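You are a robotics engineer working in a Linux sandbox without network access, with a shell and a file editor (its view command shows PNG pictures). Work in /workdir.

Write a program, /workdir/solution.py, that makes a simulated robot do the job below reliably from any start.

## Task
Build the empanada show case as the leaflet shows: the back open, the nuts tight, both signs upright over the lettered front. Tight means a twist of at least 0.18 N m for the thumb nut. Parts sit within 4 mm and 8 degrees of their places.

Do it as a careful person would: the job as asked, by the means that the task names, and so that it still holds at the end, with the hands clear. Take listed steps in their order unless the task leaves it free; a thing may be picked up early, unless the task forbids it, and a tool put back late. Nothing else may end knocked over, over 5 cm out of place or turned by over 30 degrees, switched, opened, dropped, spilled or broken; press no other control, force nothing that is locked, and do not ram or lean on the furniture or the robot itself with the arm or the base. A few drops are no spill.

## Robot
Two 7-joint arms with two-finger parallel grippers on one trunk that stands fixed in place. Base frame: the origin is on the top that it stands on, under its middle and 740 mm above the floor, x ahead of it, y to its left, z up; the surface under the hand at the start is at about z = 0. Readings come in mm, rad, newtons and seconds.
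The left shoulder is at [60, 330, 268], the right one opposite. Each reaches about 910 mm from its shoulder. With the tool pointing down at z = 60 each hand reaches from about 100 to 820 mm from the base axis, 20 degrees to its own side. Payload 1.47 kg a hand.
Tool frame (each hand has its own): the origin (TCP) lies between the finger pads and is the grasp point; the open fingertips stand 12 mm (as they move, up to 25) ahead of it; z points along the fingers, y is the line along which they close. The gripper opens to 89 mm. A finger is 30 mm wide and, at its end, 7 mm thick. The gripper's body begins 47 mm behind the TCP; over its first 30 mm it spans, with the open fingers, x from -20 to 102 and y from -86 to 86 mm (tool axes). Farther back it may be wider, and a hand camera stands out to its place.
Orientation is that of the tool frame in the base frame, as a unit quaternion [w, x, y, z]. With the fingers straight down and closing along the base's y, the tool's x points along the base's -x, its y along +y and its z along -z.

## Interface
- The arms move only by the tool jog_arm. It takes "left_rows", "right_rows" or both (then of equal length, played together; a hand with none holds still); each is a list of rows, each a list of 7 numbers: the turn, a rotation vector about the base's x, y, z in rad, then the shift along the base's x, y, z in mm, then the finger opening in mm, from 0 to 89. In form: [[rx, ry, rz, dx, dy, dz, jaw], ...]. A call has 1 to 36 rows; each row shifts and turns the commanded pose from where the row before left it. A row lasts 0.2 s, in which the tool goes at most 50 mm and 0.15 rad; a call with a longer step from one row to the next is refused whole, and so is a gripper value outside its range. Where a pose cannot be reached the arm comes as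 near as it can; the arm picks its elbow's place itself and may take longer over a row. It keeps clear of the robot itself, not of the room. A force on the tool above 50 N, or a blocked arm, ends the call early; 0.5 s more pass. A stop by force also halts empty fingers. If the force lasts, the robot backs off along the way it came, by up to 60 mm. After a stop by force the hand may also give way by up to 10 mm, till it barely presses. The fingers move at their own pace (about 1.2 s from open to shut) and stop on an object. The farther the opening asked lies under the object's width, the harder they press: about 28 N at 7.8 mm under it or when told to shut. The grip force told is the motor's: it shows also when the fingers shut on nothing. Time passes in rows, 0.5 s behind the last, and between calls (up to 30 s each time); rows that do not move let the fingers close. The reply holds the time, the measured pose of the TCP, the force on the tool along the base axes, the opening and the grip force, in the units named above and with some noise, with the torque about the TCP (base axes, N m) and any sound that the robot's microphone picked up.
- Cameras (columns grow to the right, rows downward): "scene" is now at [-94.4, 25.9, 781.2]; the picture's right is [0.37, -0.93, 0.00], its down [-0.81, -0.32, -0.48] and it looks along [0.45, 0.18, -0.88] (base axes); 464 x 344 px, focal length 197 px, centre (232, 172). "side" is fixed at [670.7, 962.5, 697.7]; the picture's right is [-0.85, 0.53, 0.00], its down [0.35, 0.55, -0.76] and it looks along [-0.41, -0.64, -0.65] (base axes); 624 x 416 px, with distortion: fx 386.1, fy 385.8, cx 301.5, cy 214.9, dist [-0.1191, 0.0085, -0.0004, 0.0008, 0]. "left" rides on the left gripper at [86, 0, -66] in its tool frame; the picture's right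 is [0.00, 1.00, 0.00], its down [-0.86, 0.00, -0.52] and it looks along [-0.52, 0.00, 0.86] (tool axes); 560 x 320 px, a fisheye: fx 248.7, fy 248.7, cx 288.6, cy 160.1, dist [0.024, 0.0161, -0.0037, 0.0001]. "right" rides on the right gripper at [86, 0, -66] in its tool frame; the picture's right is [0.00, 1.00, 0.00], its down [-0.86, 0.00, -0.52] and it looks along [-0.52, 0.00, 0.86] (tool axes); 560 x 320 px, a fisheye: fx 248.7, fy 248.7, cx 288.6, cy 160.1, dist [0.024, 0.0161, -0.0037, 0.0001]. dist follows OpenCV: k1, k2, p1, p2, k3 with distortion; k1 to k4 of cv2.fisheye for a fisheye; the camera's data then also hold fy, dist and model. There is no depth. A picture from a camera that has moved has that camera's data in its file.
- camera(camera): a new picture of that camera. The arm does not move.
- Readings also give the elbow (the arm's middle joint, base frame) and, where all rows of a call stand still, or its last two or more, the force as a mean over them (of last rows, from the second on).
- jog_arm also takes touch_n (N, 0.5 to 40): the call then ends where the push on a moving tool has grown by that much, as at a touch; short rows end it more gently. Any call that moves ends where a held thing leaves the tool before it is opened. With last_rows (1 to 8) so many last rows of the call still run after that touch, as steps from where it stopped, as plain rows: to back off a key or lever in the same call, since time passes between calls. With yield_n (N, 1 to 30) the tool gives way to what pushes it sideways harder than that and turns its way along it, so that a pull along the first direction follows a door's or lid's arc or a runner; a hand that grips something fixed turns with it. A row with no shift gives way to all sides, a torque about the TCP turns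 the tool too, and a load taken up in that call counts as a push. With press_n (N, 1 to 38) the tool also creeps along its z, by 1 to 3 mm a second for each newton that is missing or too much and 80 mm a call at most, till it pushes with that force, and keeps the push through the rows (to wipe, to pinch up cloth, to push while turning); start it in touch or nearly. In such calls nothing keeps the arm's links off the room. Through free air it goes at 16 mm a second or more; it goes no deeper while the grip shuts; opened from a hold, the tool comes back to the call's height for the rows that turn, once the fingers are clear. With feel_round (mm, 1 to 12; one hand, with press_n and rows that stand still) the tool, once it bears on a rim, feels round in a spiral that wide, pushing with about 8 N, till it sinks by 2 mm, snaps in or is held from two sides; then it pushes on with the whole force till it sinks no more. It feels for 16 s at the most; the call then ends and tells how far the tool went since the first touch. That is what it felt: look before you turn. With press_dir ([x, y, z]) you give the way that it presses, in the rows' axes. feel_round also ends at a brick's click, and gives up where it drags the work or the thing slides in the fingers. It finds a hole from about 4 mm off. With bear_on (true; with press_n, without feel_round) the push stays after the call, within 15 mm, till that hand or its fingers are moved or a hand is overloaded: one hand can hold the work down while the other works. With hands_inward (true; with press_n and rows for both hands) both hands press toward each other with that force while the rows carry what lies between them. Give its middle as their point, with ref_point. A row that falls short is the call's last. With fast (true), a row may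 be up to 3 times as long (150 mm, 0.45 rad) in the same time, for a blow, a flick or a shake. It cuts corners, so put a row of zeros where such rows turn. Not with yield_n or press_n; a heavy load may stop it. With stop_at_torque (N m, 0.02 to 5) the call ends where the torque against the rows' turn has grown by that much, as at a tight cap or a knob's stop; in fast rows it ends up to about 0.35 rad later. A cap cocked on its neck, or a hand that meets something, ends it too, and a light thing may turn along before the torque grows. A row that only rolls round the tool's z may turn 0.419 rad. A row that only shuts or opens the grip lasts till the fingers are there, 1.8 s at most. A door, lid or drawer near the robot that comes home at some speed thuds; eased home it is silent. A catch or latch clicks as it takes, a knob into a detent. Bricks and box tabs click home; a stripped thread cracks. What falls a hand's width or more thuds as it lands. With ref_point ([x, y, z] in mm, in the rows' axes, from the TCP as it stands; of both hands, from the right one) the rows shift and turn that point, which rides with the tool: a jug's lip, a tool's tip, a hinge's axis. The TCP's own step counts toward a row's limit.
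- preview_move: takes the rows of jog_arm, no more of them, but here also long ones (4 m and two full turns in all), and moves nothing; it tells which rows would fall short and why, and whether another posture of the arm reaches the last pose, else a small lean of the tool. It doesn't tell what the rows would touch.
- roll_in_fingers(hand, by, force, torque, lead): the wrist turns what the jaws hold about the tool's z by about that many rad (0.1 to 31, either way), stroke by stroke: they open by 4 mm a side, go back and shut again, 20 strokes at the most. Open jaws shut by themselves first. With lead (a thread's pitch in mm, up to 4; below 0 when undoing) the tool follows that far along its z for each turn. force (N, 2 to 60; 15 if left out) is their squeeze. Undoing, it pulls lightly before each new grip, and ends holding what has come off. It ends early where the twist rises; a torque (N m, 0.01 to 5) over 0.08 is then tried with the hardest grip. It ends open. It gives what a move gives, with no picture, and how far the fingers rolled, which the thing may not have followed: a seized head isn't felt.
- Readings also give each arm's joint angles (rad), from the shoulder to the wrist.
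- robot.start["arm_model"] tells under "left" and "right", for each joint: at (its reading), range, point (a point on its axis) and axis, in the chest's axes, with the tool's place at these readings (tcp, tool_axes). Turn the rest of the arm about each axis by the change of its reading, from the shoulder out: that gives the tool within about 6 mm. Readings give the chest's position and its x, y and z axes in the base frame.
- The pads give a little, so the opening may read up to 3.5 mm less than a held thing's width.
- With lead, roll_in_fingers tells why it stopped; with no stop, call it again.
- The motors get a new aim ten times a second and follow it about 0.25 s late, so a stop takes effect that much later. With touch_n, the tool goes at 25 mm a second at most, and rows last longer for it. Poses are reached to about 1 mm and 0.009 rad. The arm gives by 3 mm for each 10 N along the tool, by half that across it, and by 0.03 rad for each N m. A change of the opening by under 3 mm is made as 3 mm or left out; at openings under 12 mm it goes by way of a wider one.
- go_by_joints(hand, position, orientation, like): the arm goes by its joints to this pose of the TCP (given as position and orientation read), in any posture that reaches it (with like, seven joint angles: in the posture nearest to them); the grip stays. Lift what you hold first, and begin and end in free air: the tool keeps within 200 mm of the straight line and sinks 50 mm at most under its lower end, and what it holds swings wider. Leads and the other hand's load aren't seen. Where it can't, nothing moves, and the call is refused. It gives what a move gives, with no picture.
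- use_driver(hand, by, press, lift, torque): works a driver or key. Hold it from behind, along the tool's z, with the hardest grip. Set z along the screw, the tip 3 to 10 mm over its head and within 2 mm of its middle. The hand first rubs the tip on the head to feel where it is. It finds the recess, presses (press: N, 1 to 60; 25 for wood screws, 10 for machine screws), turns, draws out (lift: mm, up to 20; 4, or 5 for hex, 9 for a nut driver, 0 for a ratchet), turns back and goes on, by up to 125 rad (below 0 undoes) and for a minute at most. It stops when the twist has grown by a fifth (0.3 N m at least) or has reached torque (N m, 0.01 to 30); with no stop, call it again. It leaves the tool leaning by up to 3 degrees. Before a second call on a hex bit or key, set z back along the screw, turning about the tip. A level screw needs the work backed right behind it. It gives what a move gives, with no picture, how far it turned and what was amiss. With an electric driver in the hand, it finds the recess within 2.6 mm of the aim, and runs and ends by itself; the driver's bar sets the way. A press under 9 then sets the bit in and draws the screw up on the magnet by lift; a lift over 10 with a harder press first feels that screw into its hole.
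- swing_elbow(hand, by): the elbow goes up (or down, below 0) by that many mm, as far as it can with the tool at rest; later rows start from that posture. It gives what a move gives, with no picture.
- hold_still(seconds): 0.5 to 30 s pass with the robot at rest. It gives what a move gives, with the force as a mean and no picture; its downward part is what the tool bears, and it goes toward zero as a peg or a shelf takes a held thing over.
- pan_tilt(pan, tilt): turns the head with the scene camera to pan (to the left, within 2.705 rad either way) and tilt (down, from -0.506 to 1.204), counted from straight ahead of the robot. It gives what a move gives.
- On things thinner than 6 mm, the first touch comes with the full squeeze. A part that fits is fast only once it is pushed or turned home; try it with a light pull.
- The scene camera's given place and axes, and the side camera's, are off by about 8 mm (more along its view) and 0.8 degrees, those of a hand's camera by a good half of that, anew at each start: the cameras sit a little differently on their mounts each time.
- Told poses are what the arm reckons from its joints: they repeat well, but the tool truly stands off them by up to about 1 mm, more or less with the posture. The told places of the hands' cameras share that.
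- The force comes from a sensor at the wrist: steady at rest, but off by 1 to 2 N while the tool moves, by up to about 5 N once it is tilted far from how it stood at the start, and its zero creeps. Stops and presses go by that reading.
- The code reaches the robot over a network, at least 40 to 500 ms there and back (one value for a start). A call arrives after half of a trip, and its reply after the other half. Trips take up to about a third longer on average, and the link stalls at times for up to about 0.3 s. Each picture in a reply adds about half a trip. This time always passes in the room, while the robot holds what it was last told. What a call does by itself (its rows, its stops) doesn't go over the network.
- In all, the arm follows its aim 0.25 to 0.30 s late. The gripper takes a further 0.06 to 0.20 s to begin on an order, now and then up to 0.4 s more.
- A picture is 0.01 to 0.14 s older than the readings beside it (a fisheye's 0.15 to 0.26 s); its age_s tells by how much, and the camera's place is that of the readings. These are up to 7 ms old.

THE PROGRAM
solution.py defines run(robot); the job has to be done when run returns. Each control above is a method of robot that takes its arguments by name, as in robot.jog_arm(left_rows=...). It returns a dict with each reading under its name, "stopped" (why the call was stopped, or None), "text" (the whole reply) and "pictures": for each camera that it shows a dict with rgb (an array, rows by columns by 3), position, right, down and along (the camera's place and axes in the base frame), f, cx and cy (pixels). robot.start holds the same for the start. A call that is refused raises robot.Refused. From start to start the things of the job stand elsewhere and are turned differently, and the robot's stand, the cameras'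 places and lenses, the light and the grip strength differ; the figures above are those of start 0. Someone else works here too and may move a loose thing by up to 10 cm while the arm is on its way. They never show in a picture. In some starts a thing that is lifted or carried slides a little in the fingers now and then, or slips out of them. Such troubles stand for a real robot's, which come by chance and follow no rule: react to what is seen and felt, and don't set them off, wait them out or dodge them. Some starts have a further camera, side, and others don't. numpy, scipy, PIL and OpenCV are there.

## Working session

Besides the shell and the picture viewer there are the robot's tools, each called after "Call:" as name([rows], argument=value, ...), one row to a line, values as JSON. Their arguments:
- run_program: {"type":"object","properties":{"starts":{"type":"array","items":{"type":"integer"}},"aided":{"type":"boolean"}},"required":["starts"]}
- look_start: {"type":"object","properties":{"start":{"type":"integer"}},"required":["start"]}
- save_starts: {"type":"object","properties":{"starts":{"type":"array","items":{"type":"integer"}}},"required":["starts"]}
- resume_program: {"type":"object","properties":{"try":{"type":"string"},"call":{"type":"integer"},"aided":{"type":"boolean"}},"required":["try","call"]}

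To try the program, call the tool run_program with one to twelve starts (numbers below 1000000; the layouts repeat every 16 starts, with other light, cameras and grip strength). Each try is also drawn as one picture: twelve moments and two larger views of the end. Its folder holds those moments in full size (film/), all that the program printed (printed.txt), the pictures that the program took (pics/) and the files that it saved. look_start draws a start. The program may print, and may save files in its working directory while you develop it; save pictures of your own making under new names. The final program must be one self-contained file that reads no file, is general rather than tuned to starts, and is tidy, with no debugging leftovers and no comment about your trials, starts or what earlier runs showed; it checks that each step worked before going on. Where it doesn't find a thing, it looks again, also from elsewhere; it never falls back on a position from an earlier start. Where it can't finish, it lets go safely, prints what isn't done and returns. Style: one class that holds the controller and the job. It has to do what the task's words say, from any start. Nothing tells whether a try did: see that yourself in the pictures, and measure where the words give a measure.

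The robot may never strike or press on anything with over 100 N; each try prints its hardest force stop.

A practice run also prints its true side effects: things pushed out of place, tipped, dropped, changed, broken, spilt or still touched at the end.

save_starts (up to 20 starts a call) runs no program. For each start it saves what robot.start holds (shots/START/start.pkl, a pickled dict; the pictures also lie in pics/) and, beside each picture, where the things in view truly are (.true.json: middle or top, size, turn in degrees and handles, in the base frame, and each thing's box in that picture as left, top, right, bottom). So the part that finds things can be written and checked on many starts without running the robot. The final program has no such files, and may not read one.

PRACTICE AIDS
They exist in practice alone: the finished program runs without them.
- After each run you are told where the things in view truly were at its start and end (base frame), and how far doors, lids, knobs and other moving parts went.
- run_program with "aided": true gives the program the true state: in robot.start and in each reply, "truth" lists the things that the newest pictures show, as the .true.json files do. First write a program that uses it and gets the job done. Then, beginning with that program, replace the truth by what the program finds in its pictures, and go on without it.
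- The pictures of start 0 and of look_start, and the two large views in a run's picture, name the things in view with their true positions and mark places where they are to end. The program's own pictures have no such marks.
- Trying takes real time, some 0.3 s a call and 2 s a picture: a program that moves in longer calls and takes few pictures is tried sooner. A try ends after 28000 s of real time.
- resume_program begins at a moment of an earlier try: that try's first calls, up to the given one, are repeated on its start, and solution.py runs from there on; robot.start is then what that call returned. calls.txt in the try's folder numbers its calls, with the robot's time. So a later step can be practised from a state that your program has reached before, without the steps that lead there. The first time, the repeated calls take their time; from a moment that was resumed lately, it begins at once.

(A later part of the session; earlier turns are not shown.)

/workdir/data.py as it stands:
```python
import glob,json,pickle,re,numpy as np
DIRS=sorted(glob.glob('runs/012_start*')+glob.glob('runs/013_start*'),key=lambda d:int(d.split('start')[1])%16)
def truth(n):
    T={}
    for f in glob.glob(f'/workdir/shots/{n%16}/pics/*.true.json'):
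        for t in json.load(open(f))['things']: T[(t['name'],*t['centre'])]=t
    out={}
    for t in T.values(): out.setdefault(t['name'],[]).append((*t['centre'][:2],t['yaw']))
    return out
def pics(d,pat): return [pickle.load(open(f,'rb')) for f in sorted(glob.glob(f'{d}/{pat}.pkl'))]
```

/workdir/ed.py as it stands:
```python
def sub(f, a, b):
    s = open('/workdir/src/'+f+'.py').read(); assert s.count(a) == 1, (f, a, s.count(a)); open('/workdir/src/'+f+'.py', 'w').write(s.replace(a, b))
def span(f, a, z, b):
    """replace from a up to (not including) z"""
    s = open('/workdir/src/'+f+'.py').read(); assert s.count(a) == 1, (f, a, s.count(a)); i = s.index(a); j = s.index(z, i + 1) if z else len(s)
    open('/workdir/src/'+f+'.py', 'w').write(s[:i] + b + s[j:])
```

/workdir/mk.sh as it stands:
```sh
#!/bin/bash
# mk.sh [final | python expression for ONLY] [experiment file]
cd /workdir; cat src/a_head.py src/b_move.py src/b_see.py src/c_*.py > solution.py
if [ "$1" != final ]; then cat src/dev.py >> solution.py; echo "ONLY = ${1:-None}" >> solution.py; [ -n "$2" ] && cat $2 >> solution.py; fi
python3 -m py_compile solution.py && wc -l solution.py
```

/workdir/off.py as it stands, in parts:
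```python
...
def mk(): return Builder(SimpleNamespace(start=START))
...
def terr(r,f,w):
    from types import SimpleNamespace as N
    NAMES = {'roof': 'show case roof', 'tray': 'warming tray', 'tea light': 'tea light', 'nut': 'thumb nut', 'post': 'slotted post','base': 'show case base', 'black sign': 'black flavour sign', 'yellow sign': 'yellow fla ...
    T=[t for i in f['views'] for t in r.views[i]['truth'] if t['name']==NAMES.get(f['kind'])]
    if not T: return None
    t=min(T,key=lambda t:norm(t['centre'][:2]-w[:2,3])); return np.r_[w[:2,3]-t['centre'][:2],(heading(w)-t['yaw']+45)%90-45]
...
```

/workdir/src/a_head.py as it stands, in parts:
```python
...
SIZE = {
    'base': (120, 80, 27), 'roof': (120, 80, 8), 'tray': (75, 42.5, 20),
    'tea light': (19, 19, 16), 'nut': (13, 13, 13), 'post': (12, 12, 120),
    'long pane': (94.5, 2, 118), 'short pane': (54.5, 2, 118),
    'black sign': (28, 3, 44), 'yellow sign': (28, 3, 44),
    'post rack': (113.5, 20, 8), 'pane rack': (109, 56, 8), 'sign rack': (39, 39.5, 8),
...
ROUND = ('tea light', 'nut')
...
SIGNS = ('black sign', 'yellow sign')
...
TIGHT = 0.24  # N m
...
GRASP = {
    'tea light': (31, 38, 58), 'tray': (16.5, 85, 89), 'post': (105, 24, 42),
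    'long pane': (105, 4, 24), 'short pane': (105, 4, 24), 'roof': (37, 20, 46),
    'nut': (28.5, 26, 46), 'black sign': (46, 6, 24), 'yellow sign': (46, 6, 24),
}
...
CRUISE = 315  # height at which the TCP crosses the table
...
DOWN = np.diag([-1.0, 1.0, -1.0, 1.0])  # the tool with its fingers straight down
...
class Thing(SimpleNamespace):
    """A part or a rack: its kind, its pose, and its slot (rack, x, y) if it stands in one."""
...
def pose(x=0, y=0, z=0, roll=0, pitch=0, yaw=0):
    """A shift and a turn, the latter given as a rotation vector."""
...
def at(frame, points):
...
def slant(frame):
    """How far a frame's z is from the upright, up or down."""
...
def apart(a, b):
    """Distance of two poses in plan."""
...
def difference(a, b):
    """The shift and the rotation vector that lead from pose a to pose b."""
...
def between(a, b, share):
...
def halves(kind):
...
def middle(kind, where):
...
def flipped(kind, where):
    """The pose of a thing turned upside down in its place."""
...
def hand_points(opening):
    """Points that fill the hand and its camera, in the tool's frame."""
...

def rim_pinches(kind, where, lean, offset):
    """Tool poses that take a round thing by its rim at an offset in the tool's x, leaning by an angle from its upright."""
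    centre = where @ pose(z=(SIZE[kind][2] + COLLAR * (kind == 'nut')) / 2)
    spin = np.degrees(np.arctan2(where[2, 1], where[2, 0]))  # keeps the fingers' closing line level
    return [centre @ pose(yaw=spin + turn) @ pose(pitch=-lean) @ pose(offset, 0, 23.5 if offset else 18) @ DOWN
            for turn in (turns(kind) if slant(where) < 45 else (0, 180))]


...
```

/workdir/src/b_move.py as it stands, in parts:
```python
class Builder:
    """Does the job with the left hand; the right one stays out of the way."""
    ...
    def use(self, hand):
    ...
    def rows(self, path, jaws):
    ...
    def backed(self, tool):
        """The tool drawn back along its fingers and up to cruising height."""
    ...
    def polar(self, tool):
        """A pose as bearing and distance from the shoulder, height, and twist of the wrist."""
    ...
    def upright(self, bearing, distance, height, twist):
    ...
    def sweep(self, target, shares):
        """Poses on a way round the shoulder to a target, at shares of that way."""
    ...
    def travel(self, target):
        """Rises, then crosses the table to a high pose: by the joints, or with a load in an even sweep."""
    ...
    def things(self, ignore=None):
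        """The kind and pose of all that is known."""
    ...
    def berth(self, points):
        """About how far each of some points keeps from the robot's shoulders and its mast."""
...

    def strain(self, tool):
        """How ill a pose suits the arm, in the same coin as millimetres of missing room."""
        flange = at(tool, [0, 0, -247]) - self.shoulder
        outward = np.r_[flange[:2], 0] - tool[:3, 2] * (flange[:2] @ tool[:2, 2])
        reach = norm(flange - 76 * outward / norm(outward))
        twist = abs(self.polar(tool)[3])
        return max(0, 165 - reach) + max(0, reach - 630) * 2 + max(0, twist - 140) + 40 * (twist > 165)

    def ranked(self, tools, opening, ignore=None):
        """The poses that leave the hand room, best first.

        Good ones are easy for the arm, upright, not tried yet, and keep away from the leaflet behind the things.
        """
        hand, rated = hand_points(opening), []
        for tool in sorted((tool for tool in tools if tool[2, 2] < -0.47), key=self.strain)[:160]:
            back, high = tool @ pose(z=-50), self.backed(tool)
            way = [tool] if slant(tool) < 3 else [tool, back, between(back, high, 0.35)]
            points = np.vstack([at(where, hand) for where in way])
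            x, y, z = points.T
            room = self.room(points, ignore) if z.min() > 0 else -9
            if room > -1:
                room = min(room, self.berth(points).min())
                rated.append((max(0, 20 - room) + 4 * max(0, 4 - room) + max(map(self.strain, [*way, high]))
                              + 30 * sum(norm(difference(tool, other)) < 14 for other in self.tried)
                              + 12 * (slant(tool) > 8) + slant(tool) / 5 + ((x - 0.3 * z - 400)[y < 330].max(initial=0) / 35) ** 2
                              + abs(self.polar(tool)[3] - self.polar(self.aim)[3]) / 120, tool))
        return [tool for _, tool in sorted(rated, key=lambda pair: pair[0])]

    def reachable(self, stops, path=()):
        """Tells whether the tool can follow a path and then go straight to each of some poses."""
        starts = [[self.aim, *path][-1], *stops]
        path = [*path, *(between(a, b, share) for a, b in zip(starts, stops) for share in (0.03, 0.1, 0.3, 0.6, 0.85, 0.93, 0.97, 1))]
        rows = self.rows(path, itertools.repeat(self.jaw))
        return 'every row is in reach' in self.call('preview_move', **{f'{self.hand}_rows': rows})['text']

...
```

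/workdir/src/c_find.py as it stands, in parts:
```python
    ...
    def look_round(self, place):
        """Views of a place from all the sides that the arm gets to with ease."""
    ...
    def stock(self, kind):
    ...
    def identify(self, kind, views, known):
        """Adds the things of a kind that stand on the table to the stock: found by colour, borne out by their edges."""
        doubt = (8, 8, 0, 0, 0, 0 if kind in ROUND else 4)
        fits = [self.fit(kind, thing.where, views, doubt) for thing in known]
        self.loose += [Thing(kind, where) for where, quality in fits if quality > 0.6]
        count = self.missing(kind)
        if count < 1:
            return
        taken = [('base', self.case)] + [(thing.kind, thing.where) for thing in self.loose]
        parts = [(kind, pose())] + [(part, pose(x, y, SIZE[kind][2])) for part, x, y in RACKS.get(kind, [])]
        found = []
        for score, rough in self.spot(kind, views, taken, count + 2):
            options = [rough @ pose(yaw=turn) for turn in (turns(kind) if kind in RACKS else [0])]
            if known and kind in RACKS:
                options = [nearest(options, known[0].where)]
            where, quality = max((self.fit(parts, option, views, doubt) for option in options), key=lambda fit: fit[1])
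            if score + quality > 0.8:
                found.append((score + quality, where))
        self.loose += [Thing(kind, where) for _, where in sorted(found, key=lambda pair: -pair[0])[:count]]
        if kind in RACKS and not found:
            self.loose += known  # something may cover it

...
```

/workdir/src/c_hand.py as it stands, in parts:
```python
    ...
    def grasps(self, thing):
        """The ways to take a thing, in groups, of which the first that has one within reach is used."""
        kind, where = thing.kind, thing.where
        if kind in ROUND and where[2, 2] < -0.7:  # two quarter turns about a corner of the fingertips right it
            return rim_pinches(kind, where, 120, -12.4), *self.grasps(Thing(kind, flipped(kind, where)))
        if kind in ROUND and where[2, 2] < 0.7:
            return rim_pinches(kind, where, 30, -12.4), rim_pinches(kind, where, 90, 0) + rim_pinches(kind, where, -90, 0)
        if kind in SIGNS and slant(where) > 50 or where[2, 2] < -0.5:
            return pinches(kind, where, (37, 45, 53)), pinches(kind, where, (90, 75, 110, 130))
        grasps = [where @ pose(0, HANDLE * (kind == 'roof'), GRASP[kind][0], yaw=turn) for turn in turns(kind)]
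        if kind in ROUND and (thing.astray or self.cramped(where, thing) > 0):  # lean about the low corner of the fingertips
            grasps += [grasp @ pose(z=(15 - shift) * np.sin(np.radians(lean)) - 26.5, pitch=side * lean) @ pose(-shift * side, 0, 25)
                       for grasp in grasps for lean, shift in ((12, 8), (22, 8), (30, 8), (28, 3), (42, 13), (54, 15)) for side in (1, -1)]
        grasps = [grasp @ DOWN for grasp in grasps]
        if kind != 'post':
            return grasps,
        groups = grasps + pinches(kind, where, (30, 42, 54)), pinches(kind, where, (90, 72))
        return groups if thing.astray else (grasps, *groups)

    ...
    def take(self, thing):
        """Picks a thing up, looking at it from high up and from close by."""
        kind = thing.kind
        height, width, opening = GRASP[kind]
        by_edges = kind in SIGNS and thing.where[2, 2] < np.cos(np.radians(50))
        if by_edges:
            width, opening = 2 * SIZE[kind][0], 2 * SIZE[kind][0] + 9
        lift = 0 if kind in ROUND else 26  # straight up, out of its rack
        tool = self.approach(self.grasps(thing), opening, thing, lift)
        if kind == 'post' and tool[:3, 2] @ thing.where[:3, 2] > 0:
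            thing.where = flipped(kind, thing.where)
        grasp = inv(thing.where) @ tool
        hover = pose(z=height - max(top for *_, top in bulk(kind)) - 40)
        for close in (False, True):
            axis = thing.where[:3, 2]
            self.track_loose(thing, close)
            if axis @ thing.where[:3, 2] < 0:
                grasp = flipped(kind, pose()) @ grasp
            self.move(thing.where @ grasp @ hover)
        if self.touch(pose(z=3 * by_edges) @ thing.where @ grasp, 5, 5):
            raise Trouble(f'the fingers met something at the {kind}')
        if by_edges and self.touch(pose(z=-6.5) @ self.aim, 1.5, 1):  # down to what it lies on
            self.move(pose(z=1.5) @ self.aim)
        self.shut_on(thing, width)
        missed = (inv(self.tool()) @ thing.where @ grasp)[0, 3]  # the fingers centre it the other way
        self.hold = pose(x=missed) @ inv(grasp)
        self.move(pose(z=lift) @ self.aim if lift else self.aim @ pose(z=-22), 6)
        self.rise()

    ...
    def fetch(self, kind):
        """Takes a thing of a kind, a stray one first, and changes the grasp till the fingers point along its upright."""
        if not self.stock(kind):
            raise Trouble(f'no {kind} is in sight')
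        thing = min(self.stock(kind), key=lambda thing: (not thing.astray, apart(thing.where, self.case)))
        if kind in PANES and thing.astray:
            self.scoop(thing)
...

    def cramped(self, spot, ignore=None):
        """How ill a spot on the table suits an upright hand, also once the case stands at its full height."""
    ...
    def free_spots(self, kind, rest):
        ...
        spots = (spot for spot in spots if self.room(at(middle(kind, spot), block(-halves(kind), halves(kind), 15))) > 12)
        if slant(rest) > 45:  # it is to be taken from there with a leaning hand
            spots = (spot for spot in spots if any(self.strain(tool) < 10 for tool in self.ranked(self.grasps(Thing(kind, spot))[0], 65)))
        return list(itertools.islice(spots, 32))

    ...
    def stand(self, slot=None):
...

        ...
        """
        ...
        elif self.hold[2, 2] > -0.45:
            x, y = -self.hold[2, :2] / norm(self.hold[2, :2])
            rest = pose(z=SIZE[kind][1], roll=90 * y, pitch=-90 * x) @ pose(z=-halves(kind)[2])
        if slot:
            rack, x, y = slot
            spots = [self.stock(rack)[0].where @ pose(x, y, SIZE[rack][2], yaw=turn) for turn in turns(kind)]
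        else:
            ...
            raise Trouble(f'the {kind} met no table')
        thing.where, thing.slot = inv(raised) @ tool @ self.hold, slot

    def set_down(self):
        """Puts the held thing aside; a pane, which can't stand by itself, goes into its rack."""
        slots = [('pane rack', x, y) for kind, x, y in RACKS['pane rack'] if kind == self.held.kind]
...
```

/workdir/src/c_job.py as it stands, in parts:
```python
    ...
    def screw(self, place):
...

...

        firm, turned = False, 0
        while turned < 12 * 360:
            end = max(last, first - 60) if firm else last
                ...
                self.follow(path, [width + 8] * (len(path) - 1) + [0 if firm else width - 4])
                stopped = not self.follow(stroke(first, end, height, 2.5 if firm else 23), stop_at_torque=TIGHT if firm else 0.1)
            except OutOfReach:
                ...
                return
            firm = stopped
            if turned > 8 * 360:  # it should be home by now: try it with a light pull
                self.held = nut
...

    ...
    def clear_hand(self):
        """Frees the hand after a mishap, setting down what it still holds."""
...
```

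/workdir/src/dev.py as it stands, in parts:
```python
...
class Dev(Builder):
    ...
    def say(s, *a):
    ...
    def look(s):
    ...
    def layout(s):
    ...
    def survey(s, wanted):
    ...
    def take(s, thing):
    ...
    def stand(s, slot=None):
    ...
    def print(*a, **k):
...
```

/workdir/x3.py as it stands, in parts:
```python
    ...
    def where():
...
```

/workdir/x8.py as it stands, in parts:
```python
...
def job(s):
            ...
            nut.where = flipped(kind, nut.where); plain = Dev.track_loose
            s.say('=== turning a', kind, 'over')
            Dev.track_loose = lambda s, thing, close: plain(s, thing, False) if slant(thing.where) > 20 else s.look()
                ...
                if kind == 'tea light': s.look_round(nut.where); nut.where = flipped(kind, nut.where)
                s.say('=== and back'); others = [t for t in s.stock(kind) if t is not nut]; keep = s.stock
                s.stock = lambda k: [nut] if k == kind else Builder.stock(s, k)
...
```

```bash
cd /workdir && for n in 84 88; do echo "#### $n"; ./lg runs/033_start$n/log.txt | grep -E "PRINT|DROP|TILTED|take (tray|roof)|any#|stock (tray|roof) " | sed -E 's/ +/ /g' | cut -c1-150 | uniq -f1 | head -24; done
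```

```text
#### 84
 57.6 take tray [363.9 -117.2 0. ] slant 0 
 100.1 PRINT tray: the tray left the fingers
 164.5 stock tray [362.7 -118.1 10. ] z axis [0. 0. 1.] 
 164.5 take tray [362.7 -118.1 0. ] slant 0 
 183.6 DROP tray [328.8 201.1 315. ]
 186.2 PRINT tray: the tray left the fingers
 253.2 any#106 q0.73 [177.8 180.5 35.3] vs truth [1.8 1.5 -0.7] 0.6 z0 tilt 159/23
 253.2 any#112 q0.73 [177.7 180.5 35.3] vs truth [1.7 1.5 -0.7] 0.5 z0 tilt 159/23
 253.2 stock tray [177.7 180.5 35.3] z axis [0. 0.4 0.9] vs truth [1.7 1.5 -0.7] 0.5 z0 tilt 159/23
 253.2 TILTED warming tray [176.0,179.0,36.0] case [-5.5 -214.5 36. ] 159 [0.0,73.0]
 253.2 TILTED black flavour sign [132.0,103.0,30.0] case [61.5 -271.3 30. ] 7 [8.0,52.0]
 253.2 TILTED yellow flavour sign [179.0,113.0,30.0] case [60. -223.2 30. ] 7 [8.0,52.0]
 253.2 take tray [177.4 176.7 26.1] slant 23 
 285.4 PRINT tray: the hand finds no way to the tray
 286.3 take tray [177.4 176.7 26.1] slant 23 
 291.8 PRINT tray: the hand finds no way to the tray
 292.7 take tray [177.4 176.7 26.1] slant 23 
 298.3 PRINT tray: the hand finds no way to the tray
 299.2 take tray [177.4 176.7 26.1] slant 23 
 304.8 PRINT tray: the hand finds no way to the tray
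 304.8 PRINT GAVE UP tray 
 458.0 take roof [502.1 509.8 0. ] slant 0 
 477.6 DROP roof [342.9 202.6 275. ]
 480.5 PRINT roof: the roof left the fingers
#### 88
 59.8 take tray [384.6 -123.6 0. ] slant 0 
 108.4 DROP tray [314.1 207.1 315. ]
 111.1 PRINT tray: the tray left the fingers
 169.6 any#79 q0.70 [307.7 196.4 26.5] vs truth [-0.3 -0.6 -0.5] -0.8 z0 tilt 22/22
 169.6 any#71 q0.70 [307.7 196.4 26.5] vs truth [-0.3 -0.6 -0.5] -0.8 z0 tilt 22/22
 169.6 stock tray [307.7 196.4 26.5] z axis [-0.4 0. 0.9] vs truth [-0.3 -0.6 -0.5] -0.8 z0 tilt 22/22
 169.6 TILTED warming tray [308.0,197.0,27.0] case [10.7 -105.5 27. ] 22 [0.0,55.0]
 169.6 take tray [311.5 196.4 17.3] slant 22 
 169.6 PRINT tray: the hand finds no way to the tray
 200.4 take tray [311.5 196.4 17.3] slant 22 
 200.4 PRINT tray: the hand finds no way to the tray
 201.4 take tray [311.5 196.4 17.3] slant 22 
 201.4 PRINT tray: the hand finds no way to the tray
 202.4 take tray [311.5 196.4 17.3] slant 22 
 202.4 PRINT tray: the hand finds no way to the tray
 203.3 take tray [311.5 196.4 17.3] slant 22 
 203.3 PRINT tray: the hand finds no way to the tray
 203.3 PRINT GAVE UP tray 
 204.3 take roof [455.6 498.7 0. ] slant 0 
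 223.4 DROP roof [288. 208.2 315. ]
 226.2 PRINT roof: the roof left the fingers
 300.9 any#120 q0.96 [166.5 240.5 18.7] vs truth [-0.3 -0.1 -0.4] 0.3 z10 tilt 3/4
 300.9 any#128 q0.96 [166.5 240.5 18.7] vs truth [-0.3 -0.1 -0.4] 0.3 z10 tilt 3/4
 300.9 stock roof [166.5 240.5 18.7] z axis [-0.1 0. 1. ] vs truth [-0.3 -0.1 -0.4] 0.3 z10 tilt 3/4
```

```bash
cd /workdir && for n in 85 89 91; do echo "#### $n"; ./lg runs/033_start$n/log.txt | awk '/===== short/{c++} c>=1' | grep -E "PRINT|DROP|TILTED|scoop|=====|stock [a-z]* pane " | sed -E 's/ +/ /g; s/z axis/z/; s/the //g' | cut -c1-130 | uniq -f1 | head -40; done
```

```text
#### 85
 288.4 ===== short pane [-102. 0.]
 304.2 DROP short pane [314.9 466.4 315. ]
 308.0 PRINT short pane: short pane left fingers
 373.4 stock short pane [383. 417.9 13.9] z [-0.8 0.6 0. ] vs truth [0. -1.1 -0.1] -0.1 z0 tilt 90/90
 373.4 TILTED short pane [383.0,419.0,14.0] case [-214.5 -42.4 14. ] 90 [0.0,27.0]
 373.4 scoop short pane [428.2 380. 13.8] slant 90
 373.4 PRINT short pane: hand finds no way to short pane
 403.2 scoop short pane [428.2 380. 13.8] slant 90
 403.2 PRINT short pane: hand finds no way to short pane
 404.7 scoop short pane [428.2 380. 13.8] slant 90
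 404.7 PRINT short pane: hand finds no way to short pane
 406.3 scoop short pane [428.2 380. 13.8] slant 90
 406.3 PRINT short pane: hand finds no way to short pane
 407.8 scoop short pane [428.2 380. 13.8] slant 90
 407.8 PRINT short pane: hand finds no way to short pane
 407.8 PRINT GAVE UP short pane 
 409.5 ===== short pane [102. 0.]
 409.5 scoop short pane [428.2 380. 13.8] slant 90
 409.5 PRINT short pane: hand finds no way to short pane
 411.1 scoop short pane [428.2 380. 13.8] slant 90
 411.1 PRINT short pane: hand finds no way to short pane
 412.6 scoop short pane [428.2 380. 13.8] slant 90
 412.6 PRINT short pane: hand finds no way to short pane
 414.1 scoop short pane [428.2 380. 13.8] slant 90
 414.1 PRINT short pane: hand finds no way to short pane
 415.7 scoop short pane [428.2 380. 13.8] slant 90
 415.7 PRINT short pane: hand finds no way to short pane
 417.3 scoop short pane [428.2 380. 13.8] slant 90
 417.3 PRINT short pane: hand finds no way to short pane
 417.3 PRINT GAVE UP short pane 
 418.7 ===== long pane [0. -62.]
 434.2 DROP long pane [371.5 285.1 315. ]
 438.6 PRINT long pane: long pane left fingers
 503.8 stock long pane [413.2 231.3 86.8] z [0.8 -0.2 0.5] vs truth [-0.8 -0.7 0.8] -0.0 z27 tilt 59/58
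 503.8 TILTED long pane [414.0,232.0,86.0] case [-29.2 -0.9 86. ] 59 [27.0,145.0]
 503.8 TILTED short pane [383.0,419.0,14.0] case [-214.1 -42.6 14. ] 90 [0.0,27.0]
 503.8 scoop long pane [365. 243.9 55.2] slant 58
 569.3 PRINT long pane: arm could not reach
 573.4 scoop long pane [330. -180. 0.] slant 0
#### 89
 284.0 ===== short pane [-102. 0.]
 299.7 DROP short pane [345.6 425.3 315. ]
 304.5 PRINT short pane: short pane left fingers
 365.2 stock short pane [341.7 410.5 23.2] z [0.3 -0.9 0.3] vs truth [0.7 0.5 0.2] -0.3 z0 tilt 74/73
 365.2 TILTED short pane [341.0,410.0,23.0] case [-171.1 -89.1 23. ] 74 [0.0,46.0]
 365.2 scoop short pane [322.3 463.3 5.6] slant 73
 481.8 ===== short pane [102. 0.]
 497.5 DROP short pane [186.2 551.3 315. ]
 500.6 PRINT short pane: short pane left fingers
 562.8 stock short pane [220.2 559.9 59. ] z [0. 0. 1.] vs truth [-0.8 -0.1 -8. ] -0.1 z8 tilt 10/0
 562.8 TILTED long pane [235.0,554.0,67.0] case [-295.4 -217.6 67. ] 4 [8.0,126.0]
 562.8 TILTED short pane [221.0,560.0,67.0] case [-299. -232.4 67. ] 10 [8.0,125.0]
 562.8 scoop short pane [220. 559.8 0. ] slant 0
 602.3 PRINT short pane: fingers missed short pane
 667.5 stock short pane [217.3 558.5 59. ] z [0. 0. 1.] vs truth [0.3 0.5 -8. ] 0.1 z8 tilt 0/0
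 667.5 scoop short pane [217.3 558.5 0. ] slant 0
 707.8 PRINT short pane: fingers missed short pane
 773.3 stock short pane [215.5 557.5 59. ] z [0. 0. 1.] vs truth [1.5 0.5 -8. ] -0.1 z8 tilt 0/0
 773.3 scoop short pane [215.5 557.5 0. ] slant 0
 816.9 PRINT short pane: fingers missed short pane
 879.4 stock short pane [158.8 530.9 28.5] z [0.9 0.4 0. ] vs truth [0.8 -0.1 0.5] -0.1 z26 tilt 90/90
 879.4 TILTED short pane [158.0,531.0,28.0] case [-260.2 -289.5 28. ] 90 [26.0,30.0]
 879.4 scoop short pane [105.7 505.1 28.5] slant 90
#### 91
 310.1 ===== short pane [-102. 0.]
 323.6 DROP short pane [151.4 484.8 315. ]
 326.8 PRINT short pane: short pane left fingers
 389.3 stock short pane [126.3 488.9 76.7] z [-0.4 0.1 0.9] vs truth [0.3 -0.1 0.7] -0.5 z21 tilt 26/24
 389.3 TILTED short pane [126.0,489.0,76.0] case [-266.8 -222.6 76. ] 26 [21.0,130.0]
 389.3 TILTED short pane [116.0,583.0,67.0] case [-361.1 -229.8 67. ] 4 [8.0,126.0]
 389.3 scoop short pane [150.2 485.7 22.8] slant 24
 434.8 PRINT short pane: fingers missed short pane
 496.0 stock short pane [131.8 489.4 77. ] z [-0.4 0.1 0.9] vs truth [-0.2 -0.6 1. ] -0.5 z21 tilt 25/23
 496.0 TILTED short pane [132.0,490.0,76.0] case [-267.6 -216.8 76. ] 25 [21.0,130.0]
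 496.0 scoop short pane [154.8 485.8 22.7] slant 23
 595.6 ===== short pane [102. 0.]
 604.5 PRINT short pane: fingers met something at short pane
 632.5 TILTED short pane [122.0,582.0,67.0] case [-359.5 -224. 67. ] 4 [8.0,126.0]
 653.3 DROP short pane [305.9 498.9 315. ]
 657.7 PRINT short pane: short pane left fingers
 720.5 stock short pane [349.2 430.3 14.7] z [0.8 -0.6 0.1] vs truth [-0.8 0.3 0.7] -0.3 z0 tilt 83/82
 720.5 TILTED short pane [350.0,430.0,14.0] case [-200.9 -0.9 14. ] 83 [0.0,28.0]
 720.5 scoop short pane [301.3 463.7 6.6] slant 82
 720.5 PRINT short pane: hand finds no way to short pane
 753.2 scoop short pane [301.3 463.7 6.6] slant 82
 753.2 PRINT short pane: hand finds no way to short pane
 756.1 scoop short pane [301.3 463.7 6.6] slant 82
 756.1 PRINT short pane: hand finds no way to short pane
 759.0 scoop short pane [301.3 463.7 6.6] slant 82
 759.0 PRINT short pane: hand finds no way to short pane
 759.0 PRINT GAVE UP short pane 
 762.0 ===== long pane [0. -62.]
 775.5 DROP long pane [206.4 521.7 244.6]
 778.5 PRINT long pane: long pane left fingers
 841.4 stock long pane [146.9 522.2 29.2] z [-1. 0.2 0. ] vs truth [-1.1 -0.8 1.2] 0.2 z26 tilt 90/90
 841.4 TILTED long pane [148.0,523.0,28.0] case [-299.9 -200.1 28. ] 90 [26.0,30.0]
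 841.4 TILTED short pane [350.0,430.0,14.0] case [-201.1 -0.9 14. ] 83 [0.0,28.0]
 841.4 scoop long pane [204.9 511.2 29.2] slant 90
```

```bash
cd /workdir && cat > e1.py <<'E'
from ed import *
sub('a_head','''def rim_pinches(kind, where, lean, offset):
    """Tool poses that take a round thing by its rim at an offset in the tool's x, leaning by an angle from its upright."""
''','''def rim_pinches(kind, where, lean, inset):
    """Tool poses that take a round thing by its rim, leaning by an angle from its upright.

    Its middle lies inside the fingertips' corner that is away from the camera, by an inset.
    """
''')
sub('a_head','''@ pose(offset, 0, 23.5 if offset else 18) @ DOWN''','''@ pose(inset - 16, 0, 27 - 1.25 * inset) @ DOWN''')
sub('b_move','''    def strain(self, tool):
        """How ill a pose suits the arm, in the same coin as millimetres of missing room."""
        flange = at(tool, [0, 0, -247]) - self.shoulder
        outward = np.r_[flange[:2], 0] - tool[:3, 2] * (flange[:2] @ tool[:2, 2])
        reach = norm(flange - 76 * outward / norm(outward))
''','''    def wrist(self, tool):
        """About where the hand ends, where the wrist bends, and a point of the forearm."""
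        end = at(tool, [0, 0, -247])
        inward = np.r_[self.shoulder[:2] - end[:2], 0]
        across = inward - tool[:3, 2] * (inward @ tool[:3, 2])
        bend = end + 76 * across / norm(across)
        return np.array([end, bend, bend + 80 * inward / norm(inward) + [0, 0, 50]])

    def strain(self, tool):
        """How ill a pose suits the arm, in the same coin as millimetres of missing room."""
        reach = norm(self.wrist(tool)[1] - self.shoulder)
''')
span('b_move','    def ranked(','    def reachable(','''    def ranked(self, tools, opening, ignore=None, worst=999):
        """The poses that leave the hand room, best first.

        Good ones are easy for the arm, upright, not tried yet, and keep away from the leaflet behind the things.
        """
        hand, rated = hand_points(opening), []
        for tool in sorted((tool for tool in tools if tool[2, 2] < -0.47), key=self.strain)[:240]:
            back, high = tool @ pose(z=-50), self.backed(tool)
            way = [tool] if slant(tool) < 3 else [tool, back, between(back, high, 0.35)]
            points = np.vstack([at(where, hand) for where in way])
            x, y, z = points.T
            room = min(self.room(points, ignore), self.room(self.wrist(tool), ignore) - 60) if z.min() > 0 else -9
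            if room > -1:
                room = min(room, self.berth(points).min())
                rated.append((max(0, 20 - room) + 4 * max(0, 4 - room) + max(map(self.strain, [*way, high]))
                              + sum(max(0, 35 - norm(difference(tool, other)) / 2) for other in self.tried)
                              + 12 * (slant(tool) > 8) + slant(tool) / 5 + ((x - 0.3 * z - 400)[y < 330].max(initial=0) / 35) ** 2
                              + abs(self.polar(tool)[3] - self.polar(self.aim)[3]) / 120, tool))
        return [tool for cost, tool in sorted(rated, key=lambda pair: pair[0]) if cost < worst]

''')
span('c_hand',"        if kind in ROUND and where[2, 2] < -0.7:","        if kind in SIGNS and slant","""        if kind in ROUND and where[2, 2] < -0.7:  # it is righted in two goes, with a rest on its rim
            return rim_pinches(kind, where, 120, 3), *self.grasps(Thing(kind, flipped(kind, where)))
        if kind in ROUND and where[2, 2] < 0.7:
            return [rim_pinches(kind, where, lean, inset) for lean, inset in ((-78, 4.5), (-90, 5), (90, 7))]
""")
sub('c_hand','''                grasp = flipped(kind, pose()) @ grasp
''','''                return self.take(thing)
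''')
sub('c_hand','''        missed = (inv(self.tool()) @ thing.where @ grasp)[0, 3]  # the fingers centre it the other way
        self.hold = pose(x=missed) @ inv(grasp)
''','''        missed = (inv(self.tool()) @ thing.where @ grasp)[0, 3]  # the fingers centre it the other way
        self.hold = pose(missed, grasp[:3, 1] @ grasp[:3, 3] * (kind in ROUND)) @ inv(grasp)
''')
sub('c_hand','''any(self.strain(tool) < 10 for tool in self.ranked(self.grasps(Thing(kind, spot))[0], 65)))''','''self.ranked(self.grasps(Thing(kind, spot))[0], 60, worst=45))''')
sub('c_hand','''        if slant(rest) > 45:  # it is to be taken from there with a leaning hand''','''        if rest[2, 2] < 0.7:  # it is to be taken from there with a leaning hand''')
sub('c_hand','''            x, y = -self.hold[2, :2] / norm(self.hold[2, :2])
            rest = pose(z=SIZE[kind][1], roll=90 * y, pitch=-90 * x) @ pose(z=-halves(kind)[2])
''','''            x, y = -self.hold[2, :2] / norm(self.hold[2, :2])
            tips_up = kind in ROUND and self.hold[0, 2] > 0  # it stands up by itself from a small tilt
            tilt = np.degrees(np.arccos(-self.hold[2, 2])) - 61 if tips_up else 90
            rest = pose(z=np.interp(tilt, (0, 45), halves(kind)[:0:-1]), roll=tilt * y, pitch=-tilt * x) @ pose(z=-halves(kind)[2])
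''')
sub('c_hand','''        thing.where, thing.slot = inv(raised) @ tool @ self.hold, slot
''','''        thing.where, thing.slot = inv(raised) @ tool @ self.hold, slot
        if 0.7 < rest[2, 2] < 1:
            thing.where = pose(*middle(kind, thing.where)[:2, 3])
''')
sub('c_hand','''key=lambda thing: (not thing.astray, apart(thing.where, self.case)))''','''key=lambda thing: apart(thing.where, self.case) - 1000 * thing.astray)''')
sub('c_find','''            if score + quality > 0.8:''','''            if score > 0.3 and score + quality > 0.8:''')
sub('c_job','''        firm, turned = False, 0
''','''        firm, turned, torque = False, 0, TIGHT
''')
sub('c_job','''stop_at_torque=TIGHT if firm else 0.1)''','''stop_at_torque=torque if firm else 0.1)''')
sub('c_job','''            firm = stopped
''','''            firm, torque = stopped, max(0.2, torque - 0.01 * firm)  # a weak grip may slip short of the whole margin
''')
sub('b_move','''for share in (0.03, 0.1, 0.3, 0.6, 0.85, 0.93, 0.97, 1))''','''for share in np.linspace(0, 1, 9)[1:])''')
E
python3 e1.py && cat > x9.py <<'E'
WALL = 1500
import re
def grid(s, spots):
    out = []; s.say = lambda *a: None
    for xy in spots:
        nut = min(s.stock('nut'), key=lambda t: norm(t.where[:2, 3] - xy)); rows = []
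        away = nut.where[:2, 3] - s.shoulder[:2]
        for turn in range(0, 360, 15):
            for lean, shift in ((22, 3), (26, 3), (30, 3), (30, 8), (36, 8), (42, 13), (48, 13), (54, 15)):
                for side in (1, -1):
                    g = nut.where @ pose(0, 0, 28.5, yaw=turn) @ pose(z=(15 - shift) * np.sin(np.radians(lean)) - 26.5, pitch=side * lean) @ pose(-shift * side, 0, 25) @ DOWN
                    for off, jaw in ((0, 46), (7, 46), (14, 60)):
                        t = g @ pose(y=off * np.sign(g[:2, 1] @ away))
                        if not s.strain(t) < 50: continue
                        p = at(t, hand_points(jaw)); room = min(s.room(p, nut), s.room(s.wrist(t), nut) - 60); berth = s.berth(p).min()
                        if room > -1 and berth > -14 and p[:, 2].min() > 0: rows.append((max(0, 6 - room) + max(0, 10 - berth) + s.strain(t) / 3, turn, lean, shift, side, off, jaw, t, room, berth))
        rows.sort(key=lambda r: r[0]); s.travel(s.upright(*s.polar(nut.where)[:1], 260, CRUISE, 0))
        for r in rows[:150]:
            t, jaw = r[7], r[6]; res = []
            for shares in (np.linspace(0, 1, 9)[1:], (0.15, .3, .45, .6, .75, .9, .92, .94, .96, .98, 1)):
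                high = s.backed(t); path = s.sweep(high, np.linspace(0.1, 1, 10)) + [between(high, t, k) for k in shares] + [between(t, high, k) for k in (.02, .04, .06, .08, .2, .35, .5, .65, .8, 1)]
                text = s.robot.preview_move(left_rows=s.rows(path, itertools.repeat(jaw)))['text']
                m = re.search(r'short by ([0-9.]+) mm', text); res.append(0 if 'every row is in reach' in text else float(m.group(1)) + .1 if m else -1)
            out.append((tuple(xy), *r[1:], s.strain(t), s.polar(t)[3], res))
        pickle.dump(out, open('grid.pkl', 'wb'))
    del s.say
def job(s):
    s.use('right'); s.travel(s.upright(-65, 470, CRUISE + 85, 35)); s.use('left')
    n = s.layout(); s.survey('nut')
    if n == 3:
        s.loose = [t for t in s.loose if t.kind != 'nut' or t.where[0, 3] < 159 and t.where[1, 3] > 240]
        return grid(s, [np.array([157.5, 322]), np.array([135, 270])])
    if n == 7:
        return grid(s, [np.array([176, 357]), np.array([142, 265])])
    for kind in ('nut', 'tea light', 'nut') if n % 2 else ('nut', 'nut'):
        if s.reading['time'] > 480: break
        nut = min(s.stock(kind), key=lambda t: s.cramped(t.where, t) + 1000 * getattr(t, 'done', 0)); nut.done = 1; s.tried = []
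        nut.where = flipped(kind, nut.where); plain = Dev.track_loose
        s.say('=== turning a', kind, 'over')
        Dev.track_loose = lambda s, thing, close: plain(s, thing, False) if slant(thing.where) > 20 else s.look()
        try:
            for _ in range(4):
                s.take(nut); s.set_down()
                if nut.where[2, 2] > 0.9: break
            Dev.track_loose = plain
            if kind == 'tea light': s.look_round(nut.where); nut.where = flipped(kind, nut.where)
            s.say('=== and back'); s.tried = []
            s.stock = lambda k: [nut] if k == kind else Builder.stock(s, k)
            s.fetch(kind); del s.stock; s.set_down(); s.look(); print('flipped', kind, s.reading['time'])
        except Trouble as e:
            print('TROUBLE', e); s.__dict__.pop('stock', 0); s.clear_hand()
            if 'left' in str(e): s.survey(kind)
        Dev.track_loose = plain
Dev.run = job
E
./mk.sh None x9.py && cat > t7.py <<'E'
from off import *
s=mk(); s.case=pose(374,225,yaw=-81); s.aim=pose(300,0,315,yaw=-67)@DOWN
for kind in ROUND:
  n=Thing(kind,flipped(kind,pose(300,-50))); s.loose=[n]
  for step in range(3):
    g=s.grasps(n); R=[s.ranked(x,GRASP[kind][2],n) for x in g]; t=next(x for x in R if x)[0]; print(kind,[len(x) for x in R],'take',t[:3,3],'slant %.0f'%slant(t),'low %.1f'%at(t,hand_points(GRASP[kind][2]))[:,2].min(),'cam z %.0f'%at(t,[86,0,-66])[2])
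    s.held=n; s.loose=[]; s.hold=inv(t)@n.where; s.width=GRASP[kind][1]; s.opening=GRASP[kind][2]; print('  middle in hand',middle(kind,s.hold)[:3,3])
    def go_over(tools,o): 
        R=s.ranked(tools,o); print('  set',len(tools),len(R),R[0][:3,3],'slant %.0f'%slant(R[0]),'thing',middle(kind,R[0]@s.hold)[:3,3],'tilt %.0f'%slant(R[0]@s.hold)); return R[0]
    s.go_over=go_over; s.move=lambda *a:0; s.touch=lambda *a:True
    t0=time.time(); s.stand(); s.loose=[n]; s.held=None; print('  now',n.where[:3,3],n.where[:3,2],time.time()-t0)
E
python3 t7.py
```

```text
1826 solution.py
tea light [18, 194] take [286.83 -53.53  30.88] slant 60 low 7.2 cam z 138
  middle in hand [-13.    -0.    23.25]
  set 32 26 [289.82 -20.56  32.64] slant 30 thing [270. -32.  19.] tilt 90
  now [276.93 -28.    19.  ] [-0.87 -0.5   0.  ] 1.5844066143035889
tea light [1, 1, 1] take [256.41 -39.85  37.52] slant 12 low 13.6 cam z 84
  middle in hand [-11.5   -0.    21.38]
  set 32 23 [317.33   1.    32.58] slant 61 thing [330.    -2.4   12.16] tilt 17
  now [330.   -2.4   0. ] [0. 0. 1.] 0.747734785079956
tea light [24] take [330.   -2.4  31. ] slant 0 low 9.7 cam z 97
  middle in hand [ 0.  0. 23.]
  set 32 32 [300. -32.  31.] slant 0 thing [300. -32.   8.] tilt 0
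  now [300. -32.   0.] [0. 0. 1.] 0.432295560836792
nut [19, 194] take [286.83 -53.53  27.38] slant 60 low 2.9 cam z 135
  middle in hand [-11.27   0.    22.25]
  set 32 26 [288.09 -21.56  30.32] slant 30 thing [270.   -32.    16.69] tilt 90
  now [275.63 -28.75  13.  ] [-0.87 -0.5   0.  ] 1.8390913009643555
nut [1, 1, 1] take [254.68 -40.85  31.52] slant 12 low 5.9 cam z 78
  middle in hand [-13.46  -0.    21.79]
  set 32 23 [317.89   0.84  31.29] slant 61 thing [330.    -2.4    8.96] tilt 17
  now [330.   -2.4   0. ] [0. 0. 1.] 0.8379776477813721
nut [24] take [330.   -2.4  28.5] slant 0 low 5.5 cam z 94
  middle in hand [ 0.  0. 22.]
  set 32 32 [300.  -32.   28.5] slant 0 thing [300.  -32.    6.5] tilt 0
  now [300. -32.   0.] [0. 0. 1.] 0.36891746520996094
```

```bash
cd /workdir && python3 - <<'E'
from ed import *
sub('c_hand','rim_pinches(kind, where, 120, 3)','rim_pinches(kind, where, 120, 3.5)')
E
./mk.sh None x9.py
```

```text
1826 solution.py
```

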